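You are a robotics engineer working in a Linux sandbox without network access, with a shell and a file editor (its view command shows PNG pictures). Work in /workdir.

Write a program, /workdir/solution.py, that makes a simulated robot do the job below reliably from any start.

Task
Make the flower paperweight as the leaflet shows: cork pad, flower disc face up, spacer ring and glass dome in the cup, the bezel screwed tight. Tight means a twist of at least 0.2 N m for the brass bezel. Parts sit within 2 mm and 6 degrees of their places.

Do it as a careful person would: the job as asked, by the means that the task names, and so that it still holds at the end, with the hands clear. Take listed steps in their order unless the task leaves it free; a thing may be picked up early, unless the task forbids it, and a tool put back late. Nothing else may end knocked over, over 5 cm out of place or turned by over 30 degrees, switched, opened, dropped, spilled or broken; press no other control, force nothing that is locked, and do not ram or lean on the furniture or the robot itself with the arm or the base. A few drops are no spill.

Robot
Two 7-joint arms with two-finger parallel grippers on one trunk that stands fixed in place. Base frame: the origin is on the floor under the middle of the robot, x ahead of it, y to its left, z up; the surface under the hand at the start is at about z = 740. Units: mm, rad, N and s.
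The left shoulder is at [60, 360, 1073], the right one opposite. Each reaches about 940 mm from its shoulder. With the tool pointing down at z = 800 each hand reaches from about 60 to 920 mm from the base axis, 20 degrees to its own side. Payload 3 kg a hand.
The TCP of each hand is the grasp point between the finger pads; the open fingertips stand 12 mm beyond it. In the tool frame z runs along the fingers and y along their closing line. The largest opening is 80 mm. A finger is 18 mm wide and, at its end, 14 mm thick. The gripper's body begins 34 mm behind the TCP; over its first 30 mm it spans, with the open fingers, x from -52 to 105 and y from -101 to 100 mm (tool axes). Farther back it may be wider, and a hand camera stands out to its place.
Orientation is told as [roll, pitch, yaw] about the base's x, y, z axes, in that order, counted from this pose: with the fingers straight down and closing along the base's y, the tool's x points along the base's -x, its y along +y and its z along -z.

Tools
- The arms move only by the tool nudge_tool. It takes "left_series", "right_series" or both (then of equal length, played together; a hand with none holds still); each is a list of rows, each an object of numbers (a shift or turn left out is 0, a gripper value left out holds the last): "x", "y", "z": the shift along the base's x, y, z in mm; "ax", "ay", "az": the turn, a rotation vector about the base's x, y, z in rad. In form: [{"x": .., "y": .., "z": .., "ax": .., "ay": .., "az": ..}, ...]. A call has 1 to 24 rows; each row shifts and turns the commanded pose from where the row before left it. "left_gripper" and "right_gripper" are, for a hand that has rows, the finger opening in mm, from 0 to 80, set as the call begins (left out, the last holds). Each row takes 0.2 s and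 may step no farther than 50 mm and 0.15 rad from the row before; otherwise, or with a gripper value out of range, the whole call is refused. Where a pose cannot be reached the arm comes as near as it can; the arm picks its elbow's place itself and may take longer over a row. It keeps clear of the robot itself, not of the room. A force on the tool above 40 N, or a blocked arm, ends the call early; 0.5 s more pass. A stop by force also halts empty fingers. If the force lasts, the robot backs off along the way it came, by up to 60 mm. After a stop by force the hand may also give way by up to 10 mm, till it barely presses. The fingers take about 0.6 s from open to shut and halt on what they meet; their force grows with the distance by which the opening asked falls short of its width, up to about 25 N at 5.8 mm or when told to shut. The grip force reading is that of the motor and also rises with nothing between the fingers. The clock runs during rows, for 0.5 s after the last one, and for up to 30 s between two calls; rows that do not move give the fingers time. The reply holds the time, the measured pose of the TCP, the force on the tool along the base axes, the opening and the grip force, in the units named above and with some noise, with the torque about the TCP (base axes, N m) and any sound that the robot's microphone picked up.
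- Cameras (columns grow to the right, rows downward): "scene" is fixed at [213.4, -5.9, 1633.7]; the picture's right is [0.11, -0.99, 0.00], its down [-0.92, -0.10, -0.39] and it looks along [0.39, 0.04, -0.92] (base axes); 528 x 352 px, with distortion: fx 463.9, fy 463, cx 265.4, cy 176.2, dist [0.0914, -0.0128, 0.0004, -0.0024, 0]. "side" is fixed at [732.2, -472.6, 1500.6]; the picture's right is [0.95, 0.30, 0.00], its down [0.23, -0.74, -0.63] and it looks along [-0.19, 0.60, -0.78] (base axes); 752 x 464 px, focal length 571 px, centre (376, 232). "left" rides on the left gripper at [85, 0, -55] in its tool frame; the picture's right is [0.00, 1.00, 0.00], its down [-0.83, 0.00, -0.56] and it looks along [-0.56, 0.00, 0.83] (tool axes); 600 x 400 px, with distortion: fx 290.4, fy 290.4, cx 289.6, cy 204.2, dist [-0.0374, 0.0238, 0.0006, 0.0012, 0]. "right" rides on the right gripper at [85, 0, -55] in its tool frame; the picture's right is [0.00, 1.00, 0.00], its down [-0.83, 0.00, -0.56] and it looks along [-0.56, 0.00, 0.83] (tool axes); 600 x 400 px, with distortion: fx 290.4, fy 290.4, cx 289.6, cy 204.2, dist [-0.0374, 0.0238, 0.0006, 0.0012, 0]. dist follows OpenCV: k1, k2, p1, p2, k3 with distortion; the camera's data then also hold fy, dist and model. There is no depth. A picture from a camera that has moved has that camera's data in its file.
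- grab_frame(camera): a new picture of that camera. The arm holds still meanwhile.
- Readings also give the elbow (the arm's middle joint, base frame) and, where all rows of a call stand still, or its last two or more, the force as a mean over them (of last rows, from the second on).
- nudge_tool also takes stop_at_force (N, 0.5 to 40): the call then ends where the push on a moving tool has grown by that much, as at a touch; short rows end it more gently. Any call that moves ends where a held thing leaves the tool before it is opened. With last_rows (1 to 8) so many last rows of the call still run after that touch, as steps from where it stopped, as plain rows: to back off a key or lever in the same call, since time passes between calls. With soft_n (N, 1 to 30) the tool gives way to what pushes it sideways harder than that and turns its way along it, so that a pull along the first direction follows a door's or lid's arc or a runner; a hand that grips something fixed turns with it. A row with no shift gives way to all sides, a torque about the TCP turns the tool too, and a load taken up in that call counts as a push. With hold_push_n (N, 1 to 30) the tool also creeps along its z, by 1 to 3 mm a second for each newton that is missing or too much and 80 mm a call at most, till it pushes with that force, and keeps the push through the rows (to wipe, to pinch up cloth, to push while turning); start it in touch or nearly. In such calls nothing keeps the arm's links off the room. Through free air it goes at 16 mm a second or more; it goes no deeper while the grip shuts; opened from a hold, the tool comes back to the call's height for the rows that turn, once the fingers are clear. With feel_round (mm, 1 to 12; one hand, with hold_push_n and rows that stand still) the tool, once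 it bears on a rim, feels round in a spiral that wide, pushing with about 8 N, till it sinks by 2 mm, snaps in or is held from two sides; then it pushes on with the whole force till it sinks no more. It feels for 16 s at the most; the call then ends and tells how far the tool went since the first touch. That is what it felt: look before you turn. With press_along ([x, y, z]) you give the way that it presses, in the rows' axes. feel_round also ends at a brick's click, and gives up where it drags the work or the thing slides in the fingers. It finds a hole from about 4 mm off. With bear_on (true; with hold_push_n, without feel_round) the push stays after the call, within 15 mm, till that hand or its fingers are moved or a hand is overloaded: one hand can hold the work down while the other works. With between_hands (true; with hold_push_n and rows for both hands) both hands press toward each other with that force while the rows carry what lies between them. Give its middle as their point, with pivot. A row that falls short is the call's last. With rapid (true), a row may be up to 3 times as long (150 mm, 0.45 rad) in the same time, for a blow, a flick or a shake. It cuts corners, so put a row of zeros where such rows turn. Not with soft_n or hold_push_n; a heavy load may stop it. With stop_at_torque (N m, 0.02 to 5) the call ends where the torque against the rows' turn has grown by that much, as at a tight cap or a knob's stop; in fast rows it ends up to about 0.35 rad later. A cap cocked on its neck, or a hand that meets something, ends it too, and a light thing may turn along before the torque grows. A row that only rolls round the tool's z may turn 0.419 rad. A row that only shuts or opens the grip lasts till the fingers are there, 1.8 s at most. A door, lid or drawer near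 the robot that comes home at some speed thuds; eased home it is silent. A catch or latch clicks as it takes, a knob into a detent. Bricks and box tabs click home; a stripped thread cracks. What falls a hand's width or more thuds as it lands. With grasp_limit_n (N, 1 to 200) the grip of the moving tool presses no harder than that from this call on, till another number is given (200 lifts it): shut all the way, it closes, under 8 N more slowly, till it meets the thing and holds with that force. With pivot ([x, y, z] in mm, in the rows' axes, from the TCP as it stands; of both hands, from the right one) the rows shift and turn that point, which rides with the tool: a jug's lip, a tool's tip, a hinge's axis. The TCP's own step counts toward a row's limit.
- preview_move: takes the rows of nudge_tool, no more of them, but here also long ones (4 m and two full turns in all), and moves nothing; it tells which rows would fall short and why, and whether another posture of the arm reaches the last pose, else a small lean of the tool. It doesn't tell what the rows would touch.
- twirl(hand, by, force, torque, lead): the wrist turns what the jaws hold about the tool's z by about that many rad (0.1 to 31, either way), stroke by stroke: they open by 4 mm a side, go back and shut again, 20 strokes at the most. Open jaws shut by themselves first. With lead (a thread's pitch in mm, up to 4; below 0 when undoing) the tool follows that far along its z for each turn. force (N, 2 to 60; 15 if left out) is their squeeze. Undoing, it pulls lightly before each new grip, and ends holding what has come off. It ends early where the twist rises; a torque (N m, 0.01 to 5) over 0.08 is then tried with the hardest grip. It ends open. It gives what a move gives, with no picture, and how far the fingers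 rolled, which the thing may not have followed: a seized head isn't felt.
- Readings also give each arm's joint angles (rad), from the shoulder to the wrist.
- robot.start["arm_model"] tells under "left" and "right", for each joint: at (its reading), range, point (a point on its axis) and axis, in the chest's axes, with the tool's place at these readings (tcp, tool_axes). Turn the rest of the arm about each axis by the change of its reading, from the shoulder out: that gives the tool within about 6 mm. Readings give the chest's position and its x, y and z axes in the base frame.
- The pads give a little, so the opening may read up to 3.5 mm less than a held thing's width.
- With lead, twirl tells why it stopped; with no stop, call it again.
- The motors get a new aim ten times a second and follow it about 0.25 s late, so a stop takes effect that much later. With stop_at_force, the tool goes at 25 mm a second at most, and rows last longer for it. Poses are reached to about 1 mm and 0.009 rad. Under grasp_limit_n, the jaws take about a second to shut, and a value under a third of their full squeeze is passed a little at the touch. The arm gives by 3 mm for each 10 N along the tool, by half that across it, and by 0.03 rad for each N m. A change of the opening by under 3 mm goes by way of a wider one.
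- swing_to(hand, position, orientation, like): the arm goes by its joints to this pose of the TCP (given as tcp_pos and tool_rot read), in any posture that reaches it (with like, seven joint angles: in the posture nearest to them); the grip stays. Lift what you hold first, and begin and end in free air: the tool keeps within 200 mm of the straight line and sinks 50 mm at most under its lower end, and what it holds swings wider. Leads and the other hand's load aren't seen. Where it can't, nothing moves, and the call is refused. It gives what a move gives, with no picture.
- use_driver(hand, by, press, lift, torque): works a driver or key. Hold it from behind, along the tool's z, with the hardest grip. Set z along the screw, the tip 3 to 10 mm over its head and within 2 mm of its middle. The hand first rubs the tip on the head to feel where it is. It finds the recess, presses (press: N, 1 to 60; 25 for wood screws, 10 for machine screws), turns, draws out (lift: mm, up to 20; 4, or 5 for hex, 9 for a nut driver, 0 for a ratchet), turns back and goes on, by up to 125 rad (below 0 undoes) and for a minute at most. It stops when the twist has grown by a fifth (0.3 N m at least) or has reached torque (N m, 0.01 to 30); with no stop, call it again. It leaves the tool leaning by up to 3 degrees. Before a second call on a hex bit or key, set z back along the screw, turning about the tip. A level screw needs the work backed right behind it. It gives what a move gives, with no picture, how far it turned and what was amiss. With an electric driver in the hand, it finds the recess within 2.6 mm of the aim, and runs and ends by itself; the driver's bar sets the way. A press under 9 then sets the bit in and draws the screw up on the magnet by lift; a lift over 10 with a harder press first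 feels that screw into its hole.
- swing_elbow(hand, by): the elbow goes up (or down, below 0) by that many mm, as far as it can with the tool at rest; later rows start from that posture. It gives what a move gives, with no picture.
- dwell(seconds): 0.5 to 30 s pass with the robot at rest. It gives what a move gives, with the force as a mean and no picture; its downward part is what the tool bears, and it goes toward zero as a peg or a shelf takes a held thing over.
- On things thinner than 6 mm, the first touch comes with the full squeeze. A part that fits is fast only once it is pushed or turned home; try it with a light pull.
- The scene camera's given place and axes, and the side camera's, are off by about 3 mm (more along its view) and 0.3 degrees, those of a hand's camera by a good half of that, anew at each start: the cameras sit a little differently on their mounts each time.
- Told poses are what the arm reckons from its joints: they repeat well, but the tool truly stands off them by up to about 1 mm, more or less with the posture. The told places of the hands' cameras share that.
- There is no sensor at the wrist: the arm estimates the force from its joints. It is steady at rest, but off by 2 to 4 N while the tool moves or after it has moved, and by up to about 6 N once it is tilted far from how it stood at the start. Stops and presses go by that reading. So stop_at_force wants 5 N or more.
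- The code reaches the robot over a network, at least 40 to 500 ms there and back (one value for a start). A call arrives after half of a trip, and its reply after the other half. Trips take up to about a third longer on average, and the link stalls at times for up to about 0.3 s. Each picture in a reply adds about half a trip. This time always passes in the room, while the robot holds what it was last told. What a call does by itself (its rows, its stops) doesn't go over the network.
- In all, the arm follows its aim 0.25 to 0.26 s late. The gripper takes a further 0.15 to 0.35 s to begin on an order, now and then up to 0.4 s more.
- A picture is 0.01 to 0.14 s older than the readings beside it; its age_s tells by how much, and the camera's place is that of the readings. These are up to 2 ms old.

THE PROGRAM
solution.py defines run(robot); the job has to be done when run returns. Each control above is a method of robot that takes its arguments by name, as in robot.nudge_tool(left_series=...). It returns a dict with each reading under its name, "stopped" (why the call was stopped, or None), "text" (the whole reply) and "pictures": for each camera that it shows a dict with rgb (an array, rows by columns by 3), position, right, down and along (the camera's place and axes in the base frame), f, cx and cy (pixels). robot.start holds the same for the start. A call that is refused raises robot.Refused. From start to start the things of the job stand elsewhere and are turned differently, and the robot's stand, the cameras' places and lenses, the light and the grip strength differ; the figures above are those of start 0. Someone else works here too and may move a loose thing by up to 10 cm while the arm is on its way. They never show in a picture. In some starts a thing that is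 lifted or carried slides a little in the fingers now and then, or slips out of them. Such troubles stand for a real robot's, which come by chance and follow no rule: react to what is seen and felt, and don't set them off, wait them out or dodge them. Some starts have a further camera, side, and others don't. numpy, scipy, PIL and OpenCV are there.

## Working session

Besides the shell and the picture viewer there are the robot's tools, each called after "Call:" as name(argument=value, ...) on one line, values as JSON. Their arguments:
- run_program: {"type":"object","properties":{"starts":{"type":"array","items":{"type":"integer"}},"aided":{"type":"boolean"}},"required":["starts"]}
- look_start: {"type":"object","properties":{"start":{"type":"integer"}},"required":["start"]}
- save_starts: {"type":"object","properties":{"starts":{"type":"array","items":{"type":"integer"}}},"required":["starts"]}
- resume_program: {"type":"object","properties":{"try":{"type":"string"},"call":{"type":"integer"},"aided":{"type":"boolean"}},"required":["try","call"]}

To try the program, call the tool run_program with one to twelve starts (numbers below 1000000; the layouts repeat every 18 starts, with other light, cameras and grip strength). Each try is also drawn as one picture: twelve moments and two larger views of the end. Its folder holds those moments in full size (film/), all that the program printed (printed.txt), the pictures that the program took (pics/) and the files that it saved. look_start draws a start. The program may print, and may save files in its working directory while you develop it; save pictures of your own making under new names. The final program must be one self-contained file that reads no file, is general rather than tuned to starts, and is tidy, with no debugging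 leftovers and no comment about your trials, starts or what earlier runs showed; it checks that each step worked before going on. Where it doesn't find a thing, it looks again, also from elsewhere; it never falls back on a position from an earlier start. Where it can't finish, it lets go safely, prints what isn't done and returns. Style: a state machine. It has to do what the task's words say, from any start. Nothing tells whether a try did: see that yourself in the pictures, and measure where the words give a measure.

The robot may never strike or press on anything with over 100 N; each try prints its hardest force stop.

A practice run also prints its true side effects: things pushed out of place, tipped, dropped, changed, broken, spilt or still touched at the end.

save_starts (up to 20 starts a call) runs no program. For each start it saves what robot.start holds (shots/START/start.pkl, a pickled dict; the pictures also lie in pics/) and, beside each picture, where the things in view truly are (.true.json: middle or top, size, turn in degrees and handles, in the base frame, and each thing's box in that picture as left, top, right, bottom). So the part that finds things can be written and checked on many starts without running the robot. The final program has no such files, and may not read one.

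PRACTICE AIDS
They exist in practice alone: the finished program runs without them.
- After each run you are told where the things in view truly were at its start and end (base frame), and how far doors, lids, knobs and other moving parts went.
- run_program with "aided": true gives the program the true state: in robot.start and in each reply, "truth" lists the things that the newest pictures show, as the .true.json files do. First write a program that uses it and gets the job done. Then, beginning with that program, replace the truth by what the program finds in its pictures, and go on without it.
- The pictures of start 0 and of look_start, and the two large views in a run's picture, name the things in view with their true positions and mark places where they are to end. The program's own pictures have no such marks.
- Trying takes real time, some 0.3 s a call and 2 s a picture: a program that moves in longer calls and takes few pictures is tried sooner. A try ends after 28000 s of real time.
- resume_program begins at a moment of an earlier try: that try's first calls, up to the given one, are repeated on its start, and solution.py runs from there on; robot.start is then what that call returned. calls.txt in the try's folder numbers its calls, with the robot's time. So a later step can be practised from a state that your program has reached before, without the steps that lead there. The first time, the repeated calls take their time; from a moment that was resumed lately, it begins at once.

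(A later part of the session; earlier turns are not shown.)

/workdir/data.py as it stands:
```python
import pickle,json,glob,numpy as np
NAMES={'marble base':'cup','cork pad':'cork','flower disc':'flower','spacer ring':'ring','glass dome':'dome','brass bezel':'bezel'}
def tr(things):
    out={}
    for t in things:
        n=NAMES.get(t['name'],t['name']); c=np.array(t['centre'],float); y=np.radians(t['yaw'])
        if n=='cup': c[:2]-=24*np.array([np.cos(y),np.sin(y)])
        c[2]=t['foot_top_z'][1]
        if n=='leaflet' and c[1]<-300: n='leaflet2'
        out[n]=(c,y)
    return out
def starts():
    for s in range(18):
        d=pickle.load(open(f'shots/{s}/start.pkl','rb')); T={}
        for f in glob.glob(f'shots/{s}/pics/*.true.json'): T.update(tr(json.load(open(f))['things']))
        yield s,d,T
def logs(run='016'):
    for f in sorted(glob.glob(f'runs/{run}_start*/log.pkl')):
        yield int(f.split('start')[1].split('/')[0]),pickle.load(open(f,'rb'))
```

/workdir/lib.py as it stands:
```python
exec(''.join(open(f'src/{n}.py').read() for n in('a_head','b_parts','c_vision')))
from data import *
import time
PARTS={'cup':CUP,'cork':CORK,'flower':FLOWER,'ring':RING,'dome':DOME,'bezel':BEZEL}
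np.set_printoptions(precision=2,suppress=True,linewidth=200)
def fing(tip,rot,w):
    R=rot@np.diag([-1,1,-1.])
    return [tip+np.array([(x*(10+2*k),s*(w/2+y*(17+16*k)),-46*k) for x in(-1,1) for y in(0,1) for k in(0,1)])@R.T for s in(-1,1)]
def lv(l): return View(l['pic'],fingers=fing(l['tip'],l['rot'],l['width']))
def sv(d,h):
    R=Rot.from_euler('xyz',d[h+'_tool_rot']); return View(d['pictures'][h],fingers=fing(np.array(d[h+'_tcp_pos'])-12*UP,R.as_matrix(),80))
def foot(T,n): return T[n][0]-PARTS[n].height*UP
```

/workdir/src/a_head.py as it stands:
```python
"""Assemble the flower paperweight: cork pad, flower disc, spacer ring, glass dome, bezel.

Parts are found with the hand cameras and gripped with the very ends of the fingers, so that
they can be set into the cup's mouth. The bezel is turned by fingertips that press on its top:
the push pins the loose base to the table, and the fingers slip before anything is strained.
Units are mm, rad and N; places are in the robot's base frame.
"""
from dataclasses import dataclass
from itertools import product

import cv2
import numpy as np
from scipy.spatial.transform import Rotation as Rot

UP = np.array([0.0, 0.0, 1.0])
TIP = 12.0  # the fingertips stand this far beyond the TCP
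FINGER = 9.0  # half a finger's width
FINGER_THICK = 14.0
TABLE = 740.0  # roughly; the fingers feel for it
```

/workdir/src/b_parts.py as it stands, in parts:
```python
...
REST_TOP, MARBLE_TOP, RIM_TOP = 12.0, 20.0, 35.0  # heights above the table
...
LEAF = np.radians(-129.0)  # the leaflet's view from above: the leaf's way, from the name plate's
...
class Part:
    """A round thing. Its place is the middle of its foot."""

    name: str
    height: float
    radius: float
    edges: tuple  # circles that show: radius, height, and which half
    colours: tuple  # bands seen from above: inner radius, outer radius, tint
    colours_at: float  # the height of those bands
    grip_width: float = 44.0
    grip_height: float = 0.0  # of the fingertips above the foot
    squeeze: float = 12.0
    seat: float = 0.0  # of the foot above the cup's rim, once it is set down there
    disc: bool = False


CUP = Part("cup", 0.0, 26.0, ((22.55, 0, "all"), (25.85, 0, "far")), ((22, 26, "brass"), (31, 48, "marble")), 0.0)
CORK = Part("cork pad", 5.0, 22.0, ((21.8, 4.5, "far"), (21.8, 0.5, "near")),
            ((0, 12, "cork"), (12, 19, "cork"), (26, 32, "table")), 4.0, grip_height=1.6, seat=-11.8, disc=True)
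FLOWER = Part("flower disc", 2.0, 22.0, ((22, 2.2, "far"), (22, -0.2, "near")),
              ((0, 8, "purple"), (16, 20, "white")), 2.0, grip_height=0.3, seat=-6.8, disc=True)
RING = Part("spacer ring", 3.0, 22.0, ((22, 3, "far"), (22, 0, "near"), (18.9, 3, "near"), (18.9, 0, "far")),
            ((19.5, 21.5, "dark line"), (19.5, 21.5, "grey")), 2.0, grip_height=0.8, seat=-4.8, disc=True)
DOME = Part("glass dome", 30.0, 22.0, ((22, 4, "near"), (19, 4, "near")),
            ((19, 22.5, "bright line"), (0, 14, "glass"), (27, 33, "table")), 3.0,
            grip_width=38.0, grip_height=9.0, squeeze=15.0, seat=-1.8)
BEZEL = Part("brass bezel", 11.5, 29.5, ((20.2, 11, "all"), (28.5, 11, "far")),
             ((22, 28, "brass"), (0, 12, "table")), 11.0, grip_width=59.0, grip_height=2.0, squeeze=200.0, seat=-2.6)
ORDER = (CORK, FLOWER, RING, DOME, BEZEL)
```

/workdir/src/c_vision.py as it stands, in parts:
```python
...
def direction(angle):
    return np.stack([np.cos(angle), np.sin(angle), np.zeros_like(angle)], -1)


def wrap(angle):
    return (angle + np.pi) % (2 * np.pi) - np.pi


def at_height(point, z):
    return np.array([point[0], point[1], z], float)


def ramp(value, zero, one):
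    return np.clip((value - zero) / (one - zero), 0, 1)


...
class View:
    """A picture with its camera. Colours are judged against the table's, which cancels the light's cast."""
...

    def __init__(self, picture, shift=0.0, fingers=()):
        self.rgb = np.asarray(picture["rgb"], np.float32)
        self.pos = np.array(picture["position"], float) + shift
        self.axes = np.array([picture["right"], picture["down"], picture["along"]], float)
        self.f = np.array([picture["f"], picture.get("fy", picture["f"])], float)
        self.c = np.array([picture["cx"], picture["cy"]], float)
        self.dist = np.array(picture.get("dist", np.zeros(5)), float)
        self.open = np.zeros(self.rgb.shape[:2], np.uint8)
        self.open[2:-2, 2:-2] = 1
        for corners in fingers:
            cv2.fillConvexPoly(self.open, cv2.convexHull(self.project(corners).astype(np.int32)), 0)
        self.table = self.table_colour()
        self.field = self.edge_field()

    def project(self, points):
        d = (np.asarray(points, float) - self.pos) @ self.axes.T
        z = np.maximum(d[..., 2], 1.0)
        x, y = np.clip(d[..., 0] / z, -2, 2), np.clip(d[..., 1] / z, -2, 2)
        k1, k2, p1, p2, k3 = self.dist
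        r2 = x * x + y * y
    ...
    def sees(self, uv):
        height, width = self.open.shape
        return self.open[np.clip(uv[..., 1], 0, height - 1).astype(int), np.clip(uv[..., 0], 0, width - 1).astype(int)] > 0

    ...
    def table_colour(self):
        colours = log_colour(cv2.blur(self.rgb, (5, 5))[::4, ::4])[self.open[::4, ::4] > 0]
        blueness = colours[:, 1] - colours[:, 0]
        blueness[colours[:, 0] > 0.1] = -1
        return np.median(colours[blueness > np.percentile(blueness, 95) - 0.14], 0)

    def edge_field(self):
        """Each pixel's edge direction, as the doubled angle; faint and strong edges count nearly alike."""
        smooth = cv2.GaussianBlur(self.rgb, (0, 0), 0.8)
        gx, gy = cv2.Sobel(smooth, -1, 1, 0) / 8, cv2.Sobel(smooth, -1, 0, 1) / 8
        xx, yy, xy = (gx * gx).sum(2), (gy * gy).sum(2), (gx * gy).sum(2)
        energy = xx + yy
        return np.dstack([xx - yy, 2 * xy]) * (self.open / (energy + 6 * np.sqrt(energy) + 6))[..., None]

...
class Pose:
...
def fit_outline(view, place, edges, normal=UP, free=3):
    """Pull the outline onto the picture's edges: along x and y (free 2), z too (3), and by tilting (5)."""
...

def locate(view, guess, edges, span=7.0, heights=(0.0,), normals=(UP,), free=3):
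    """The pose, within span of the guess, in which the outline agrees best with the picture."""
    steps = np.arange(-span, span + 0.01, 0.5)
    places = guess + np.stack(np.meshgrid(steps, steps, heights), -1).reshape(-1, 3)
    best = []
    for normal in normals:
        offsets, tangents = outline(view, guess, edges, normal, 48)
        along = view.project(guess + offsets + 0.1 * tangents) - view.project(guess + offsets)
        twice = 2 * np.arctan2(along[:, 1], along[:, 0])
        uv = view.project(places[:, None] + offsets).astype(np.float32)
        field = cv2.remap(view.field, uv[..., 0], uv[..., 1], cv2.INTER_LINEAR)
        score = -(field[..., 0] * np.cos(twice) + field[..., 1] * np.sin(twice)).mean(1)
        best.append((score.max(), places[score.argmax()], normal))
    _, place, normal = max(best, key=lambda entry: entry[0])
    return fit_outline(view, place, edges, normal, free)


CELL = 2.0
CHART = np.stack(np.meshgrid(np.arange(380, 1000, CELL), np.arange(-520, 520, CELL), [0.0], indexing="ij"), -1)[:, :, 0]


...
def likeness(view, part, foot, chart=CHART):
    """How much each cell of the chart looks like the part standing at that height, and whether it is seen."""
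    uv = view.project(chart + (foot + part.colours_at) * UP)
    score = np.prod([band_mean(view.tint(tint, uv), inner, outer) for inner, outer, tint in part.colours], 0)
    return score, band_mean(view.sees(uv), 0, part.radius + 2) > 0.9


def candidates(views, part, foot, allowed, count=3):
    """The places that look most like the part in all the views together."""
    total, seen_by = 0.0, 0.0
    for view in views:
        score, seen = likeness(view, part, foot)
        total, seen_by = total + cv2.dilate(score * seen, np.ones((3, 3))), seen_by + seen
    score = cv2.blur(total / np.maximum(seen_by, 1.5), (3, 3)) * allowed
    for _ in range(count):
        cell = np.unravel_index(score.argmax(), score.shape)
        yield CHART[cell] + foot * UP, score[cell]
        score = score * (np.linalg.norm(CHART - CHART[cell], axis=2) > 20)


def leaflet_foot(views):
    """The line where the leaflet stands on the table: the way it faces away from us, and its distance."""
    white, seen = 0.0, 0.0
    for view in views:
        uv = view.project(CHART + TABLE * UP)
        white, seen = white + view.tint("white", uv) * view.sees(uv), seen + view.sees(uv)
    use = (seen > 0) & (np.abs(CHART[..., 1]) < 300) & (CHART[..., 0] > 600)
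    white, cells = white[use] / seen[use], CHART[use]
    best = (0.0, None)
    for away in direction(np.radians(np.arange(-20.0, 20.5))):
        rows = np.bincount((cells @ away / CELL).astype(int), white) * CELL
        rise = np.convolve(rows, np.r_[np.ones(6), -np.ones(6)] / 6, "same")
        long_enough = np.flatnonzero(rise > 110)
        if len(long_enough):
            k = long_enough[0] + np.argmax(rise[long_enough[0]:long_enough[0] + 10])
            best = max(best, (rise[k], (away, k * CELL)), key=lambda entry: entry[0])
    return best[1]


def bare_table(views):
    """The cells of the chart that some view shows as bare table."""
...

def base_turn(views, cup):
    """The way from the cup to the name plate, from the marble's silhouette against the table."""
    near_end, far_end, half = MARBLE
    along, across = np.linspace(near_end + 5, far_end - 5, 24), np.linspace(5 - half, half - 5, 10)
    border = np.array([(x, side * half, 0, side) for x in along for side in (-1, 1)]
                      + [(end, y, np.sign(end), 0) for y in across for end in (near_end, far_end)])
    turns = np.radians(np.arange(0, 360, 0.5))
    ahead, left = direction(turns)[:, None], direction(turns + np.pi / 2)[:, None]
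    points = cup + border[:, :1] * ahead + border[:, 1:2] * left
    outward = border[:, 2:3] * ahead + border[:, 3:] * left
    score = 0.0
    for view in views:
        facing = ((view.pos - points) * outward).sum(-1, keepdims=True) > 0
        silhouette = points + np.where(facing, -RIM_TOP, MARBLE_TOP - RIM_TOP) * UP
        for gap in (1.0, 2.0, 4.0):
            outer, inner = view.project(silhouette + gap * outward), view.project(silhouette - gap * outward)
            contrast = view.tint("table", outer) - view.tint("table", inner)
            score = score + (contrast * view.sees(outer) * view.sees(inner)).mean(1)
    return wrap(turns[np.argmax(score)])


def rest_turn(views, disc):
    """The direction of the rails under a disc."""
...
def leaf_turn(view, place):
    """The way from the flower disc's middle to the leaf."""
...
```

```bash
cd /workdir && sed -n '/^def run/,$p' runs/015_start0/solution.py; head -c 2500 runs/015_start0/printed.txt; echo; tail -c 900 runs/013_start0/printed.txt; grep -h -o -i -E "stopped[^.]*\." runs/00[6-9]*/calls.txt | sort | uniq -c | head; head -c 600 runs/008_start0/calls.txt
```

```text
def run(robot):
    O,L=begin(robot)
    c=np.array([647.3,-40.,774.3])
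    L.move(np.r_[c[:2],790]); L.grip(47)
    for push in PUSH:
        L.move(np.r_[c[:2],787],attitude(.3)); 
        z=L.touch(12); 
        for i in range(3):
            L.move(L.aim+np.r_[L.force[:2]*.3,(L.force[2]-push)*.4],attitude(.3),step=2,still=2)
        print('z',round(z,2),L.force,L.torque[2],end=' | '); T=[]
        for y in np.arange(.2,-.35,-.1):
            L.move(L.aim+np.r_[L.force[:2]*.15,0],attitude(y),still=3); T.append(L.torque[2])
        print(np.array(T),round(np.mean(T),2),L.force,end='')
        L.move(np.r_[c[:2],787],step=4)
        r=robot.grab_frame(camera='right'); print([ (t['name'][:6],t['yaw']) for t in r['truth'] if t['name'] in('marble base','brass bezel')])
    L.move(L.aim+40*UP)
PUSH=[3,5,7,10,13,17,22,28,34]
z 781.3 [ 0.  -0.5  3.3] 0.21 | [ 0.   -0.02  0.02  0.02  0.04  0.04] 0.02 [-0.6 -0.6  2. ][('marble', -134.0), ('brass ', -123.0)]
z 781.2 [0.6 1.4 2.9] 0.14 | [0.12 0.15 0.08 0.18 0.05 0.09] 0.11 [-1.7  0.9  1.5][('marble', -134.0), ('brass ', -128.0)]
z 781.0 [-0.8  0.2  6.5] 0.07 | [0.11 0.12 0.14 0.12 0.01 0.19] 0.12 [-0.8  0.   7.9][('marble', -134.0), ('brass ', -135.0)]
z 781.1 [1.1 1.5 8. ] 0.07 | [0.15 0.19 0.24 0.12 0.06 0.17] 0.16 [0.  0.8 8.2][('marble', -134.0), ('brass ', -138.0)]
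z 781.1 [ 1.5 -0.2 11.6] 0.11 | [0.2  0.15 0.23 0.22 0.16 0.17] 0.19 [ 1.3 -1.5 12.4][('marble', -134.0), ('brass ', -142.0)]
z 780.9 [-2.5 -1.1 16.6] 0.08 | [0.19 0.36 0.18 0.36 0.25 0.26] 0.27 [-0.1 -1.3 16.7][('marble', -134.0), ('brass ', -142.0)]
z 781.1 [ 0.1 -0.4 19.6] 0.11 | [0.33 0.28 0.31 0.16 0.38 0.28] 0.29 [ 2.3 -2.4 19.6][('marble', -134.0), ('brass ', -143.0)]
z 781.1 [-1.1 -0.1 26.4] 0.04 | [0.22 0.4  0.4  0.46 0.48 0.3 ] 0.38 [ 5.4 -1.4 23.6][('marble', -134.0), ('brass ', -143.0)]
z 780.9 [-2.1 -1.4 31.9] -0.01 | [0.31 0.41 0.36 0.51 0.47 0.3 ] 0.39 [ 4.1 -0.6 30. ][('marble', -135.0), ('brass ', -143.0)]

[631.0, -58.0, 757.0], -134.0), ('glass ', [647.0, -40.0, 788.0], -8.0), ('brass ', [647.0, -41.0, 775.0], -142.0)]
z 781.1 [647.25 -42.12 781.  ] [642.38 -44.09 764.06] [-2.5 -1.5 28.9] 0.25 | 781.0 0.3; 780.8 0.28; 781.1 0.37; 780.9 0.33; 780.8 0.31; 781.0 0.38; [ 3.5 -6.3 29.3] 47.5 None
[('marble', [630.0, -58.0, 757.0], -134.0), ('glass ', [647.0, -40.0, 788.0], -9.0), ('brass ', [647.0, -40.0, 775.0], -142.0)]
z 781.0 [647.02 -42.24 780.8 ] [642.72 -44.52 764.22] [-3.7 -3.2 29.9] 0.05 | 780.7 0.18; 781.0 0.15; 780.9 0.1; 780.8 0.39; 780.8 0.37; 781.0 0.3; [ 3.  -5.  28.9] 47.5 None
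[('marble', [630.0, -57.0, 757.0], -134.0), ('glass ', [647.0, -40.0, 788.0], -9.0), ('brass ', [647.0, -40.0, 775.0], -143.0)]
z 780.9 [646.43 -41.83 780.7 ] [641.13 -44.98 761.56] [-1.9 -0.1 30.2] 0.04 | 780.7 0.39; 780.7 0.34; 780.9 0.42; 780.8 0.37; 780.9 0.45; 780.8 0.26; [ 4.1 -5.  32.6] 47.5 None
1 2.0 s nudge_tool
2 4.8 s nudge_tool
3 7.0 s nudge_tool
4 7.1 s grab_frame
5 10.7 s nudge_tool
6 10.9 s grab_frame
7 13.1 s nudge_tool
8 15.4 s nudge_tool
9 16.7 s nudge_tool
10 17.7 s nudge_tool
11 19.7 s nudge_tool
12 20.9 s nudge_tool
13 21.0 s grab_frame
14 22.1 s nudge_tool
15 23.9 s nudge_tool
16 25.1 s nudge_tool
17 26.9 s nudge_tool
18 28.8 s nudge_tool
19 30.6 s nudge_tool
20 32.4 s nudge_tool
21 34.6 s nudge_tool
22 36.0 s nudge_tool
23 38.2 s nudge_tool
24 38.4 s grab_frame
25 39.9 s nudge_tool
26 41.7 s nudge_tool
27 43.5 s nudge_tool
28 45.4 s nudge_tool
29 47.2 s nudge_tool
30 4
```

```bash
cd /workdir && cat > src/d_hand.py <<'E'

# ---------------------------------------------------------------- the arms


class Stopped(Exception):
    """A move ended early or fell short."""


def attitude(yaw, lean=0.0):
    """The tool's turn from straight down; with lean the fingers point away from the camera's side."""
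    return Rot.from_euler("xyz", [0.0, -lean, yaw])


def tips_from_grip(yaw, lean):
    """From the grip point to the middle of the fingertips: leaning fingers grip near their low edge."""
    return 5.0 * ramp(lean, 0.0, 0.1) * direction(yaw) + FINGER * np.sin(abs(lean)) * UP


class Hand:
    """One arm, steered by a yaw, a lean and its grip point, which is level with the fingers' lowest edge."""

    STILL = {"x": 0.0}

    def __init__(self, robot, side):
        self.robot, self.side = robot, side
        self.sign = 1.0 if side == "left" else -1.0
        self.shoulder = np.add(robot.start["chest position"], robot.start["arm_model"][side]["point"][0])
        self.mount = np.zeros(3)  # how far the camera sits from its told place, in the tool's axes
        self.calibrated = False
        self.yaw = self.lean = 0.0
        self.read(robot.start)
        self.resync()

    def read(self, reply):
        def reading(name):
            return np.array(reply[f"{self.side}_{name}"], float)

        self.rot = Rot.from_euler("xyz", reading("tool_rot"))
        self.tips = reading("tcp_pos") - TIP * self.rot.apply(UP)
        self.force, self.twist = reading("ft_force"), reading("ft_torque")[2]
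        self.width = float(reading("width"))
        self.stopped = reply.get("stopped")

    @property
    def point(self):
        return self.tips - tips_from_grip(self.yaw, self.lean)

    def resync(self):
        _, pitch, yaw = self.rot.as_euler("xyz")
        self.yaw, self.lean = self.yaw + wrap(yaw - self.yaw), -pitch
        self.aim, self.aim_rot = self.point, self.rot

    def bearing(self, point):
        return np.arctan2(point[1] - self.shoulder[1], point[0] - self.shoulder[0])

    def stretch(self, point, yaw, lean):
        """The distance from the shoulder to the wrist; the arm is straight at 719."""
        axis = np.cos(lean) * UP - np.sin(lean) * direction(yaw)
        gap = self.shoulder - (point + tips_from_grip(yaw, lean) + 219.0 * axis)
        return np.hypot(np.linalg.norm(np.cross(gap, axis), axis=-1) - 88.0, (gap * axis).sum(-1))

    def reaches(self, point, yaw, lean):
        wrist = self.sign * (yaw - self.bearing(point))
        return (self.stretch(point, yaw, lean) < 701) & (wrist > -3.4) & (wrist < 1.6)

    def rows_to(self, point, yaw=None, lean=None, step=35.0):
        start = np.r_[self.aim, self.yaw, self.lean]
        end = np.r_[point, self.yaw if yaw is None else yaw, self.lean if lean is None else lean]
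        change = end - start
        count = int(max(1, np.ceil(np.linalg.norm(change[:3]) / step), np.ceil(np.linalg.norm(change[3:]) / 0.13)))
        tcp = self.aim + tips_from_grip(self.yaw, self.lean) + TIP * self.aim_rot.apply(UP)
        rows = []
        for pose in np.linspace(start, end, count + 1)[1:]:
            rot = attitude(*pose[3:])
            shift = pose[:3] + tips_from_grip(*pose[3:]) + TIP * rot.apply(UP) - tcp
            turn = (rot * self.aim_rot.inv()).as_rotvec()
            rows.append(dict(zip(("x", "y", "z", "ax", "ay", "az"), map(float, np.r_[shift, turn]))))
            tcp, self.aim_rot = tcp + shift, rot
        self.aim, (self.yaw, self.lean) = end[:3], end[3:]
        return rows

    def send(self, rows, opening=None, **options):
        if opening is not None:
            options[f"{self.side}_gripper"] = float(opening)
        for k in range(0, len(rows), 24):
            try:
                self.read(self.robot.nudge_tool(**{f"{self.side}_series": rows[k:k + 24]}, **options))
            except self.robot.Refused as refusal:
                self.stopped = f"refused: {refusal}"
            if self.stopped:
                self.resync()
                raise Stopped(self.stopped)

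    def move(self, point, yaw=None, lean=None, step=35.0, opening=None):
        """Go straight through free air, and make sure of having arrived."""
        for slack in (1.0, 2.0, 3.0):
            self.send(self.rows_to(point, yaw, lean, step) + [self.STILL], opening)
            off, turned = np.linalg.norm(self.point - point), (self.rot * self.aim_rot.inv()).magnitude()
            if off < 1.5 * slack and turned < 0.013 * slack:
                return
            print("   again", np.round(self.point - point, 1), np.round((self.rot * self.aim_rot.inv()).as_rotvec(), 3))  #DBG
            yaw, lean, opening = self.yaw, self.lean, None
            self.resync()
        raise Stopped(f"the {self.side} hand fell short")

    def rise(self, z, step=35.0):
        if self.aim[2] < z - 1:
            self.send(self.rows_to(at_height(self.aim, min(self.aim[2] + 6, z)), step=3.0) + self.rows_to(at_height(self.aim, z), step=step))

    def grip(self, opening, **options):
        self.send([self.STILL], opening, **options)

    def settle(self, point, within, hop=3.0):
        """Hop onto a place till the reading agrees; the joints don't follow very small steps."""
        aim = np.array(point, float)
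        for _ in range(5):
            self.send(self.rows_to(aim + hop * UP) + [self.STILL] + self.rows_to(aim, step=1.5) + [self.STILL] * 2)
            error = self.point - point
            if (np.abs(error) <= within).all():
                break
            aim -= 0.7 * np.clip(error, -1.5, 1.5)
        print("   settle", _, np.round(error, 2), np.round((self.rot * self.aim_rot.inv()).as_rotvec(), 3))  #DBG

    def lower(self, z, gently=True):
        """Go down to z; true if something was met on the way."""
        line = self.aim, self.aim_rot, self.yaw, self.lean
        try:
            self.send(self.rows_to(at_height(self.aim, z), step=1.0 if gently else 5.0), stop_at_force=5.0 if gently else 9.0)
        except Stopped as stop:
            if "as much as was asked" not in str(stop):
                raise
            _, self.aim_rot, self.yaw, self.lean = line
            self.aim = at_height(line[0], self.point[2])
            return True
        return False

    def feel(self, near, deepest):
        """The height at which something is met: briskly down to near, gently from there. None if nothing is."""
        if self.aim[2] > near + 1 and self.lower(near, gently=False):
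            self.send(self.rows_to(self.aim + 4 * UP))
            deepest = self.aim[2] - 10
        if not self.lower(deepest):
            return None
        self.send(self.rows_to(self.aim + 1.2 * UP) + [self.STILL] * 2)
        print("   felt", np.round(self.point, 2), self.force)  #DBG
        return self.point[2]

    def press(self, push, rest, turn=0.0):
        """Steer the push downward toward the given force and ease the sideways load, turning meanwhile."""
        load = self.force - rest
        shift = np.r_[np.clip(0.15 * load[:2], -1, 1), np.clip(0.33 * (load[2] - push), -5, 5)]
        self.send(self.rows_to(self.aim + shift, self.yaw + turn, step=2.0) + [self.STILL] * 3)

    def look(self):
        picture = self.robot.grab_frame(camera=self.side)["pictures"][self.side]
        fingers = [[(x * (9 + 3 * root), side * (self.width / 2 + y * (16 + 17 * root)), 46 * root)
                    for x, y, root in product((-1, 1), (0, 1), (0, 1))] for side in (-1, 1)]
        view = View(picture, self.rot.apply(self.mount))
        for corners in fingers:
            view.hide(self.tips + self.rot.apply(corners))
        return view

E
python - <<'E'
s=open('/workdir/src/c_vision.py').read()
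s=s.replace('''    def __init__(self, picture, shift=0.0, fingers=()):''','''    def __init__(self, picture, shift=0.0):''')
s=s.replace('''        for corners in fingers:
            cv2.fillConvexPoly(self.open, cv2.convexHull(self.project(corners).astype(np.int32)), 0)
        self.table = self.table_colour()
        self.field = self.edge_field()
''','''        self.table = self.table_colour()
        self.field = self.edge_field()

    def hide(self, corners):
        """Leave out what a convex body with these corners covers."""
        cv2.fillConvexPoly(self.open, cv2.convexHull(self.project(corners).astype(np.int32)), 0)
        self.field[self.open == 0] = 0
''')
s=s.replace('''[::4, ::4])[self.open[::4, ::4] > 0]''','''[::4, ::4]).reshape(-1, 3)''')
s=s.replace('''np.dstack([xx - yy, 2 * xy]) * (self.open / (energy + 6 * np.sqrt(energy) + 6))[..., None]''','''np.dstack([xx - yy, 2 * xy]) / (energy + 6 * np.sqrt(energy) + 6)[..., None]''')
s=s.replace('''CELL = 2.0
CHART = np.stack(np.meshgrid(np.arange(380, 1000, CELL), np.arange(-520, 520, CELL), [0.0], indexing="ij"), -1)[:, :, 0]
''','''def chart_of(near, far, right, left):
    return np.stack(np.meshgrid(np.arange(near, far, CELL), np.arange(right, left, CELL), [0.0], indexing="ij"), -1)[:, :, 0]


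CELL = 2.0
CHART = chart_of(380, 1000, -520, 520)
TILTED = [Rot.from_rotvec(tilt * axis).apply(UP) for tilt in (0.15, 0.3, 0.45, 0.6) for axis in direction(np.arange(12) * np.pi / 6)]
''')
s=s.replace('''def candidates(''','''def has_colours(view, part, place):
    score, _ = likeness(view, part, place[2], chart_of(place[0] - 50, place[0] + 50, place[1] - 50, place[1] + 50))
    return score[len(score) // 2, len(score) // 2] > 0.08


def recognise(view, part, guess, span, depth):
    """The part's pose close by the guess, or None. A disc may lie aslant."""
    pose = locate(view, guess, part.edges, span, np.arange(-depth, depth + 0.1, 1.5))
    if part.disc:
        aslant = fit_outline(view, pose.place, part.edges, free=5)
        if aslant.share < 0.7:
            aslant = locate(view, guess, part.edges, 14.0, np.arange(-12, 13, 3.0), TILTED, free=5, step=1.0)
        if aslant.tilt > 0.05 and aslant.share > pose.share:
            pose = aslant
    print("   see", part.name, round(pose.share, 2), np.round(pose.place, 1), round(np.degrees(pose.tilt), 1))  #DBG
    return pose if pose.share > 0.62 else None


def candidates(''')
s=s.replace('''normals=(UP,), free=3):''','''normals=(UP,), free=3, step=0.5):''').replace('''steps = np.arange(-span, span + 0.01, 0.5)''','''steps = np.arange(-span, span + 0.01, step)''')
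s=s.replace('''def leaflet_foot(''','''def search(views, part, feet, allowed):
    """The likeliest pose of the part, standing at one of the given heights, and how sure that is."""
    best = (None, 0.0)
    for foot in feet:
        for place, colour in candidates(views, part, foot, allowed):
            border = place + part.radius * direction(np.arange(8) * np.pi / 4)
            fits = [locate(view, place, part.edges, 6.0, free=2) for view in views if view.sees(view.project(border)).all()]
            if fits:
                share = np.mean([fit.share for fit in fits])
                pose = Pose(np.average([fit.place for fit in fits], 0, [fit.share ** 4 + 1e-6 for fit in fits]), UP, share)
                best = max(best, (pose, colour * share ** 2), key=lambda entry: entry[1])
    return best


def leaflet_foot(''')
open('/workdir/src/c_vision.py','w').write(s)
s=open('/workdir/lib.py').read()
s=s.replace("def lv(l): return View(l['pic'],fingers=fing(l['tip'],l['rot'],l['width']))","def mk(pic,f):\n    v=View(pic)\n    for c in f: v.hide(c)\n    return v\ndef lv(l): return mk(l['pic'],fing(l['tip'],l['rot'],l['width']))").replace("return View(d['pictures'][h],fingers=fing(","return mk(d['pictures'][h],fing(")
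open('/workdir/lib.py','w').write(s)
E
cat > src/e_bench.py <<'E'

# ---------------------------------------------------------------- planning

HOVER = TABLE + 77.0  # fingertips at this height pass over everything but the leaflet
YAWS = np.radians(np.arange(-250.0, 250.0, 2.5))
LEANS = (0.0, 0.1, 0.18, 0.26, 0.34)
BODY = np.array(list(product((-105.0, 52.0), (-101.0, 101.0), (46.0,))))  # the gripper's low corners: ahead, left, up
LEAFLET_SLOPE = 0.55  # it leans back by at least this much for each mm of height
RIM_OPENING = 47.0  # the fingertips then clear the dome and stand on the rim or the bezel


@dataclass
class Stance:
    hand: Hand
    yaw: float
    lean: float
    cost: float


def opening_for(part):
    return min(2 * part.radius + 20, 80.0)


def cheapest(stances):
    return min((stance for stance in stances if np.isfinite(stance.cost)), key=lambda stance: stance.cost, default=None)


def best_yaw(hand, lean, costs):
    k = np.argmin(costs)
    return Stance(hand, YAWS[k], lean, costs[k])


class Bench:
    """What is known of the table, and where a hand fits in among the things on it."""

    def __init__(self):
        self.leaflet = None  # the way it faces away, and its distance
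        self.bare = None  # the chart of bare table
        self.cup = None  # the middle of the rim
        self.turn = None  # the way from the cup to the name plate
        self.poses = {}  # of the loose parts
        self.rails = {}  # their direction, under the discs that lie on the rest
        self.leaf = 0.0  # the way that the flower's leaf points
        self.blocked = []  # places and yaws where the fingers met something
        self.placed = []
        self.lid = 0.0  # the bezel's top above the rim

    def cup_model(self):
        """The cup as it looks with what is in it now."""
        if BEZEL in self.placed:
            return replace(CUP, edges=((20.2, self.lid - 0.5, "near"), (28.5, self.lid - 0.5, "sides")))
        if DOME in self.placed:
            return replace(CUP, edges=((22.55, 0, "near"), (22.55, 0, "sides"), (25.85, 0, "sides"), (25.6, 0, "near")))
        return CUP

    def obstacles(self, but):
        """The middle of the top and the radius of each upright cylinder that is in the way."""
        for part, pose in self.poses.items():
            if part is not but:
                yield pose.place + part.height * UP, part.radius
        if but is not CUP:
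            yield self.cup, CUP.radius
            for along in (-4.0, 24.0, 52.0):
                yield self.cup + along * direction(self.turn) + (MARBLE_TOP - RIM_TOP) * UP, 34.0
            if DOME in self.placed:
                yield self.cup + (DOME.seat + DOME.height) * UP, DOME.grip_width / 2

    def fits(self, hand, point, yaw, lean, opening=80.0, but=None):
        """Whether the hand can stand there without touching anything; yaw may be an array."""
        ahead = np.cos(lean) * direction(yaw) + np.sin(lean) * UP
        left = direction(yaw + np.pi / 2)
        axes = np.stack([ahead, left, np.cross(ahead, left)], -2)
        tips = point + tips_from_grip(yaw, lean)
        span = opening / 2 + FINGER_THICK
        corners = tips[..., None, :] + np.vstack([BODY, list(product((-FINGER, FINGER), (-span, span), (0,)))]) @ axes
        away, distance = self.leaflet
        fits = hand.reaches(point, yaw, lean) & (corners @ away < distance - 12 + LEAFLET_SLOPE * (corners[..., 2] - TABLE)).all(-1)
        for top, radius in self.obstacles(but):
            x, y, z = np.moveaxis((axes @ (top - tips)[..., None])[..., 0], -1, 0)
            under_body = (x > BODY[:, 0].min() - radius) & (x < BODY[:, 0].max() + radius) & (abs(y) < BODY[:, 1].max() + radius)
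            by_fingers = np.hypot(np.maximum(abs(x) - FINGER, 0), np.maximum(abs(y) - span - 0.4 * z, 0)) < radius + 2
            fits &= ~(under_body & (z + radius * np.sin(lean) > BODY[0, 2] - 4)) & ~(by_fingers & (top[2] > point[2] + 2))
        return fits

    def effort(self, hand, point, lean, opening, but, yaw=YAWS):
        """What each yaw costs there: infinite where the hand doesn't fit."""
        cost = 12 * lean + 0.3 * abs(yaw - hand.bearing(point)) + 1.5 * ramp(hand.stretch(point, yaw, lean), 675, 701)
        return np.where(self.fits(hand, point, yaw, lean, opening, but), cost, np.inf)

    def bare_share(self, points):
        cells = np.rint((points - CHART[0, 0])[..., :2] / CELL).astype(int).clip(0, np.array(self.bare.shape) - 1)
        return self.bare[cells[..., 0], cells[..., 1]].mean(-1)

    def pick_effort(self, hand, part, lean):
        pose = self.poses[part]
        opening = opening_for(part)
        cost = self.effort(hand, pose.place + part.grip_height * UP, lean, opening, part)
        prints = np.array(list(product((-FINGER, 0, FINGER), np.outer((-1, 1), opening / 2 + np.array([0, 7, 14])).ravel())))
        prints = pose.place + prints[:, :1] * direction(YAWS)[:, None] + prints[:, 1:] * direction(YAWS + np.pi / 2)[:, None]
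        cost += 2 * (1 - self.bare_share(prints))
        if pose.tilt > 0.1 or part in self.rails:
            along = np.arctan2(pose.normal[1], pose.normal[0]) if pose.tilt > 0.1 else self.rails[part]
            askew = abs(wrap(2 * (YAWS - along))) / 2
            cost += np.where(askew < np.radians(17), 2 * askew, np.inf)
        for place, yaw in self.blocked:
            if np.linalg.norm((place - pose.place)[:2]) < 10:
                cost += 8 * (np.cos(2 * (YAWS - yaw)) > 0.5)
        return cost

    def place_effort(self, hand, part, lean, yaw=YAWS):
        return self.effort(hand, self.cup, lean, opening_for(part), CUP, yaw)

    def flower_turns(self, leaf):
        """The turns, either way round, that bring the leaf to where the leaflet shows it."""
        return wrap(self.turn + LEAF - leaf) + 2 * np.pi * np.arange(-1, 2)

    def plan_pick(self, hands, part):
        """The best stance for taking the part; one that can go on to the cup is worth much more."""
        stances = []
        for hand, lean in product(hands, LEANS):
            if part is FLOWER:
                onward = np.min([self.place_effort(hand, part, lean, YAWS + turn) for turn in self.flower_turns(self.leaf)], 0)
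            else:
                onward = self.place_effort(hand, part, lean).min()
            stances.append(best_yaw(hand, lean, self.pick_effort(hand, part, lean) + np.minimum(onward, 12.0)))
        return cheapest(stances)

    def plan_place(self, hand, part):
        """The stance in which the hand can set what it holds into the cup, or None."""
        if part is FLOWER:
            return cheapest(Stance(hand, yaw, hand.lean, self.place_effort(hand, part, hand.lean, yaw))
                            for yaw in hand.yaw + self.flower_turns(self.leaf))
        return cheapest([best_yaw(hand, hand.lean, self.place_effort(hand, part, hand.lean) + 0.4 * abs(YAWS - hand.yaw))])

    def plan_turning(self, hands, point, but, sweep):
        """A stance from which the hand can turn by half the sweep either way."""
        halves = np.linspace(-sweep / 2, sweep / 2, 7)
        return cheapest(best_yaw(hand, lean, np.max([self.effort(hand, point, lean, 64.0, but, YAWS + half) for half in halves], 0))
                        for hand, lean in product(hands, LEANS))

    def plan_spot(self, hands, hand, part):
        """A bare spot where the hand can leave the part, and from which a hand can take it to the cup."""
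        taker = cheapest(best_yaw(other, lean, self.place_effort(other, part, lean)) for other, lean in product(hands, LEANS))
        room = cv2.distanceTransform(self.bare.astype(np.uint8), cv2.DIST_L2, 5)[::5, ::5] * CELL
        spots = CHART[::5, ::5] + TABLE * UP
        for top, radius in self.obstacles(part):
            room = np.minimum(room, np.linalg.norm((spots - top)[..., :2], axis=-1) - radius)
        detour = np.linalg.norm(spots - hand.aim, axis=-1) + np.linalg.norm(spots - self.cup, axis=-1)
        cost = np.where(room > part.radius + 15, detour - 8 * np.minimum(room, part.radius + 35), np.inf)
        for k in np.argsort(cost, axis=None)[:np.isfinite(cost).sum()]:
            spot = spots.reshape(-1, 3)[k]
            if taker and taker.hand.stretch(spot, taker.hand.bearing(spot), 0.0) > 680:
                continue
            stance = cheapest([best_yaw(hand, hand.lean, self.effort(hand, spot, hand.lean, opening_for(part), part) + 0.4 * abs(YAWS - hand.yaw))])
            if stance:
                return spot, stance
        return None, None

    def route(self, hand, point, yaw, lean):
        """Waypoints to a pose: straight there, or by way of the near side where that is in the way."""
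        start, end = np.r_[hand.aim, hand.yaw, hand.lean], np.r_[point, yaw, lean]
        for retreat in (0.0, 60.0, 120.0, 180.0):
            back = np.r_[-retreat * self.leaflet[0], 0, 0]
            poses = np.linspace(start + back, end + back, 12)[1:-1]
            if all(self.fits(hand, at_height(pose, max(pose[2], HOVER)), pose[3], pose[4], but=CUP) for pose in poses):
                return [start + back, end + back, end] if retreat else [end]
        return [end]

E
cat > src/f_job.py <<'E'

# ---------------------------------------------------------------- the job

VANTAGES = ((555, 170), (680, 170), (560, 340), (460, 170))  # of the left hand; the right one's are mirrored
VANTAGE_HEIGHT = TABLE + 250.0
PARKED = (450, 450)
STROKE = 1.5  # how far the fingers turn the bezel at a time
SCREWED_DOWN = 5.9  # the bezel's top above the rim
RUN_PUSH, TIGHT_PUSH = 15.0, 32.0
TIGHT = 0.27  # N m: the twist asked for, with a margin for the reading


class State(Enum):
    """The value tells how often the state may be entered for one part."""

    SURVEY = auto()
    CHOOSE = auto()
    CALIBRATE = auto()
    PICK = auto()
    PLACE = auto()
    SET_ASIDE = auto()
    CHECK = auto()
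    SWEEP_IN = auto()
    SCREW = auto()
    UNDO = auto()
    TIGHTEN = auto()
    RECOVER = auto()
    DONE = auto()
    FAILED = auto()


TRIES = {State.SURVEY: 7, State.CHOOSE: 20, State.PICK: 12, State.PLACE: 12, State.SCREW: 40, State.UNDO: 2}


class Job:
    """The state machine. Each state is the method of its name, and returns the next state."""

    def __init__(self, robot):
        self.hands = [Hand(robot, "left"), Hand(robot, "right")]
        self.hand = self.hands[0]  # the one at work
        self.bench = Bench()
        self.stance = None
        self.holding = False
        self.unchecked = False  # the part may be in the cup, but that hasn't been confirmed
        self.lids = []  # the bezel's height before each stroke
        self.trouble = None

    @property
    def part(self):
        """The part whose turn it is, or None when all are in."""
        return next((part for part in ORDER if part not in self.bench.placed), None)

    def run(self):
        state, visits = State.SURVEY, Counter()
        while state not in (State.DONE, State.FAILED):
            visits[state, self.part] += 1
            if visits[state, self.part] > TRIES.get(state, 6):
                state = self.fail(f"the step {state.name} keeps failing")
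                break
            print(state.name, self.part and self.part.name, self.hand.side)  #DBG
            try:
                state = getattr(self, state.name.lower())()
            except Stopped as stop:
                print(f"Stopped in {state.name}: {stop}")
                state = State.RECOVER
        self.withdraw()
        if state is State.DONE:
            print("The paperweight is assembled and its bezel is tight.")
        else:
            undone = [f"the {part.name} is not in place" for part in ORDER if part not in self.bench.placed]
            print(f"Not finished, as {self.trouble}: {', '.join(undone + ['the bezel is not tight'])}.")

    def fail(self, trouble):
        self.trouble = trouble
        return State.FAILED

    # ---- moves and looks that the states share

    def park(self, hand):
        place = np.array([PARKED[0], hand.sign * PARKED[1], VANTAGE_HEIGHT])
        if np.linalg.norm(hand.aim - place) > 10:
            self.travel(hand, place, 0.0, 0.0)

    def take(self, hand):
        """Put a hand to work, with the other out of its way."""
        for other in self.hands:
            if other is not hand:
                self.park(other)
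        self.hand = hand

    def travel(self, hand, point, yaw, lean, opening=None):
        """Rise, cross the table and go on to the point. A held part is kept low, so it can't fall far."""
        height = HOVER
        if self.holding and hand is self.hand and DOME not in self.bench.placed:
            height = self.bench.cup[2] + 8 + self.part.grip_height
        hand.rise(height)
        end = at_height(point, height) if self.holding and hand is self.hand else point
        for pose in self.bench.route(hand, end, yaw, lean) if self.bench.leaflet else [np.r_[end, yaw, lean]]:
            hand.move(pose[:3], pose[3], pose[4], opening=opening)
        if end is not point:
            hand.move(point)

    def hover(self, point, stance, opening=None):
        self.take(stance.hand)
        self.travel(stance.hand, at_height(point, HOVER), stance.yaw, stance.lean, opening)

    def see_cup(self, view, span=8.0):
        """Bring the cup's place up to date; false if it isn't where it was."""
        bench = self.bench
        depth = 1.5 if self.hand.calibrated else 6.0
        pose = recognise(view, bench.cup_model(), bench.cup, span, 0.0 if DOME in bench.placed and self.hand.calibrated else depth)
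        if pose is None or abs(pose.place[2] - TABLE - RIM_TOP) > depth + 3:
            return False
        bench.cup = pose.place
        bench.turn = base_turn([view], bench.cup, near=bench.turn)
        return True

    def see_part(self, view, part):
        """Bring a loose part's pose up to date; false if it isn't where it was."""
        bench = self.bench
        pose = recognise(view, part, bench.poses[part].place, 10.0, 3.0 if self.hand.calibrated else 6.0)
        if pose is None or (part.disc and pose.tilt < 0.1 and not has_colours(view, part, pose.place)):
            return False
        bench.note(part, pose, [view])
        return True

    def look_twice(self, see):
        """Try a look, and if it shows nothing another from a little farther back."""
        hand = self.hand
        if see(hand.look()):
            return True
        start = hand.aim
        hand.move(start - 25 * direction(hand.bearing(start)))
        found = see(hand.look())
        hand.move(start)
        return found

    def see_held(self, view):
        """The pose of the part in the fingers, which is then left out of the view."""
        hand, part = self.hand, self.part
        pose = recognise(view, part, hand.point - part.grip_height * UP, 6.0, 3.0 if part.disc else 7.5)
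        if pose is not None and part is FLOWER:
            self.bench.leaf = leaf_turn(view, pose.place)
        foot = hand.point - part.grip_height * UP if pose is None else pose.place
        border = (part.radius + 1) * direction(np.arange(24) * np.pi / 12)
        view.hide(np.vstack([foot + border - UP, foot + border + part.height * UP]))
        return pose

    def check_grip(self):
        if not -4.0 < self.hand.width - self.part.grip_width < 7.0:
            raise Stopped(f"the {self.part.name} is not in the fingers")

    def let_go(self, opening):
        self.hand.grip(opening)
        self.holding = False
        self.hand.rise(HOVER)

    def resume(self):
        """The state that goes on from what is known now."""
        if self.holding:
            return State.PLACE
        if self.part is None:
            return State.SCREW
        return State.CHECK if self.unchecked else State.CHOOSE

    def withdraw(self):
        """Set down what is held, and take both hands well clear."""
        try:
            if self.holding and self.set_aside() is not State.CHOOSE:
                self.hand.feel(TABLE + RIM_TOP, TABLE - 3)
                self.let_go(80.0)
            for hand in sorted(self.hands, key=lambda hand: hand.aim[2]):
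                self.park(hand)
        except Stopped as stop:
            print(f"Stopped while withdrawing: {stop}")

    # ---- the states

    def survey(self):
        """Look over the table from above, from more places until the cup and the next part are found."""
        views = []
        for count, (x, y) in enumerate(VANTAGES, 1):
            for hand in sorted(self.hands, key=lambda hand: hand.aim[2]):
                if not (self.holding and hand is self.hand):
                    self.travel(hand, np.array([x, hand.sign * y, VANTAGE_HEIGHT]), 0.0, 0.0, opening=80.0)
                    views.append(hand.look())
                elif count == 1:
                    self.travel(hand, np.array([x, hand.sign * (y + 110), HOVER]), -0.4 * hand.sign, hand.lean)
                    self.see_held(view := hand.look())
                    views.append(view)
            loose = [part for part in ORDER if part not in self.bench.placed and not (part is self.part and (self.holding or self.unchecked))]
            if count > 1 and self.bench.take_stock(views, loose, self.part, sure=0.05 if count < len(VANTAGES) else 0.015):
                if self.part in loose and np.linalg.norm((self.bench.poses[self.part].place - self.bench.cup)[:2]) < 30:
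                    self.unchecked = True
                return self.resume()
        return self.fail("the base, the leaflet or the next part can't be found")

    def choose(self):
        """Plan the next pick. Hands that will be needed are calibrated first, while the cup is still open."""
        bench = self.bench
        if self.part not in bench.poses:
            return State.SURVEY
        plans = [bench.plan_pick(self.hands, part) for part in ORDER if part in bench.poses]
        if plans[0] is None:
            return self.fail(f"no hand can get at the {self.part.name}")
        for plan in plans[::-1]:
            if plan and not plan.hand.calibrated:
                self.stance = plan
                return State.CALIBRATE
        self.stance = plans[0]
        return State.PICK

    def calibrate(self):
        """Find where the hand's camera really sits, from two turned views of one thing and a touch on the rim."""
        bench, hand = self.bench, self.stance.hand
        for part in [CUP, *(part for part in ORDER if part in bench.poses)]:
            place = bench.cup if part is CUP else bench.poses[part].place
            stance = bench.plan_turning([hand], place if part is CUP else at_height(place, HOVER), part, 1.2)
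            if stance:
                break
        else:
            hand.calibrated = True
            return self.resume()
        height, equations, seen = TABLE + RIM_TOP if part is CUP else place[2], [], []
        for turn in (0.6, -0.6):
            self.hover(place, replace(stance, yaw=stance.yaw + turn), opening=64.0)
            if not self.look_twice(self.see_cup if part is CUP else lambda view: self.see_part(view, part)):
                return State.SURVEY
            place = bench.cup if part is CUP else bench.poses[part].place
            equations.append(np.hstack([-hand.rot.as_matrix(), np.eye(3)[:, :2]]))
            seen.append(place - height * UP)
        solution = np.linalg.lstsq(np.vstack(equations), np.concatenate(seen), rcond=None)[0]
        print("   mount", np.round(solution, 2))  #DBG
        if np.linalg.norm(solution[:3]) > 9:
            return State.CALIBRATE
        place[:] = *solution[3:], height
        if part is CUP:
            hand.move(at_height(place, HOVER), opening=RIM_OPENING)
            felt = hand.feel(height + bench.lid + 5, height + bench.lid - 5)
            hand.rise(HOVER)
            if felt is None or abs(felt - bench.lid - height) > 4:
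                return State.CALIBRATE
            solution[2] += felt - bench.lid - height
            place[2] = felt - bench.lid
        hand.mount, hand.calibrated = solution[:3], True
        return self.resume()

    def pick(self):
        bench, part, hand = self.bench, self.part, self.stance.hand
        self.hover(bench.poses[part].place, self.stance, opening_for(part))
        if not self.look_twice(lambda view: self.see_part(view, part)):
            return State.SURVEY
        stance = bench.plan_pick(self.hands, part)
        if stance is None or stance.hand is not hand:
            return State.CHOOSE
        pose = bench.poses[part]
        print("   stance", round(stance.yaw, 2), stance.lean, round(stance.cost, 1), round(hand.stretch(pose.place, stance.yaw, stance.lean)))  #DBG
        self.hover(pose.place, stance)
        foot = pose.place[2]
        floor = foot - REST_TOP if part in bench.rails else foot
        if pose.tilt > 0.1:
            felt = hand.feel(foot + 4, foot - 2)
            foot = hand.point[2] - part.grip_height if felt is None else felt
        else:
            felt = hand.feel(floor + 4, floor - 4)
            if felt is not None and felt > floor + 3:
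                bench.blocked.append((pose.place, stance.yaw))
                hand.rise(HOVER)
                return State.CHOOSE
            foot += 0.0 if felt is None else felt - floor
        hand.settle(at_height(pose.place, foot + part.grip_height), (0.8, 0.8, 0.25 if part.disc else 0.6))
        hand.grip(0.0, grasp_limit_n=part.squeeze)
        print("   grip", hand.width)  #DBG
        self.holding = True
        self.check_grip()
        del bench.poses[part]
        return State.PLACE

    def place(self):
        bench, part, hand = self.bench, self.part, self.hand
        stance = bench.plan_place(hand, part)
        if stance is None:
            return State.SET_ASIDE
        yaw_before = hand.yaw
        self.hover(bench.cup, stance)
        bench.leaf += hand.yaw - yaw_before
        self.check_grip()
        view = hand.look()
        held = self.see_held(view)
        if not self.see_cup(view):
            return State.SURVEY
        if held is None or held.tilt > 0.12:
            return State.SET_ASIDE
        offset = hand.point - held.place
        print("   offset", np.round(offset, 2), "base", round(np.degrees(bench.turn), 1), "leaf", round(np.degrees(wrap(bench.leaf - LEAF)), 1))  #DBG
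        yaw = hand.yaw
        if part is FLOWER:
            turn = min(bench.flower_turns(bench.leaf), key=abs)
            if abs(turn) > 0.15:
                return State.PLACE
            yaw, offset, bench.leaf = yaw + turn, attitude(turn).apply(offset), bench.leaf + turn
        target = bench.cup + offset
        clear = DOME.seat + DOME.height + 3 if part is BEZEL else 4.0
        hand.move(at_height(target, HOVER), yaw)
        hand.settle(at_height(target, max(target[2], bench.cup[2]) + clear), (0.3, 0.3, 1.5))
        expected = bench.cup[2] if part.disc else target[2] + part.seat
        felt = hand.feel(expected + 5, expected - 4)
        print("   above expected", felt and round(felt - expected, 2))  #DBG
        self.check_grip()
        if felt is None or felt > expected + (4.0 if part.disc else 1.3):
            hand.rise(HOVER)
            return State.PLACE
        self.unchecked = True
        self.let_go(2 * part.radius + 9)
        return State.CHECK

    def set_aside(self):
        """Leave the held part on bare table, to be taken afresh or by the other hand."""
        bench, part, hand = self.bench, self.part, self.hand
        spot, stance = bench.plan_spot(self.hands, hand, part)
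        if stance is None:
            return self.fail(f"there is no room to set the {part.name} down")
        yaw_before = hand.yaw
        self.hover(spot, stance)
        bench.leaf += hand.yaw - yaw_before
        self.check_grip()
        view = hand.look()
        self.see_held(view)
        seen = view.sees(view.project(CHART + TABLE * UP)) & (np.linalg.norm((CHART - spot)[..., :2], axis=-1) < part.radius + 12)
        if bare_table([view])[seen].mean() < 0.9:
            bench.bare[seen] = False
            return State.SET_ASIDE
        hand.feel(TABLE + part.grip_height + 6, TABLE - 3)
        self.let_go(opening_for(part))
        bench.note(part, Pose(spot, UP, 1.0), [])
        return State.CHOOSE

    def check(self):
        """Make sure that the part lies flat on its seat."""
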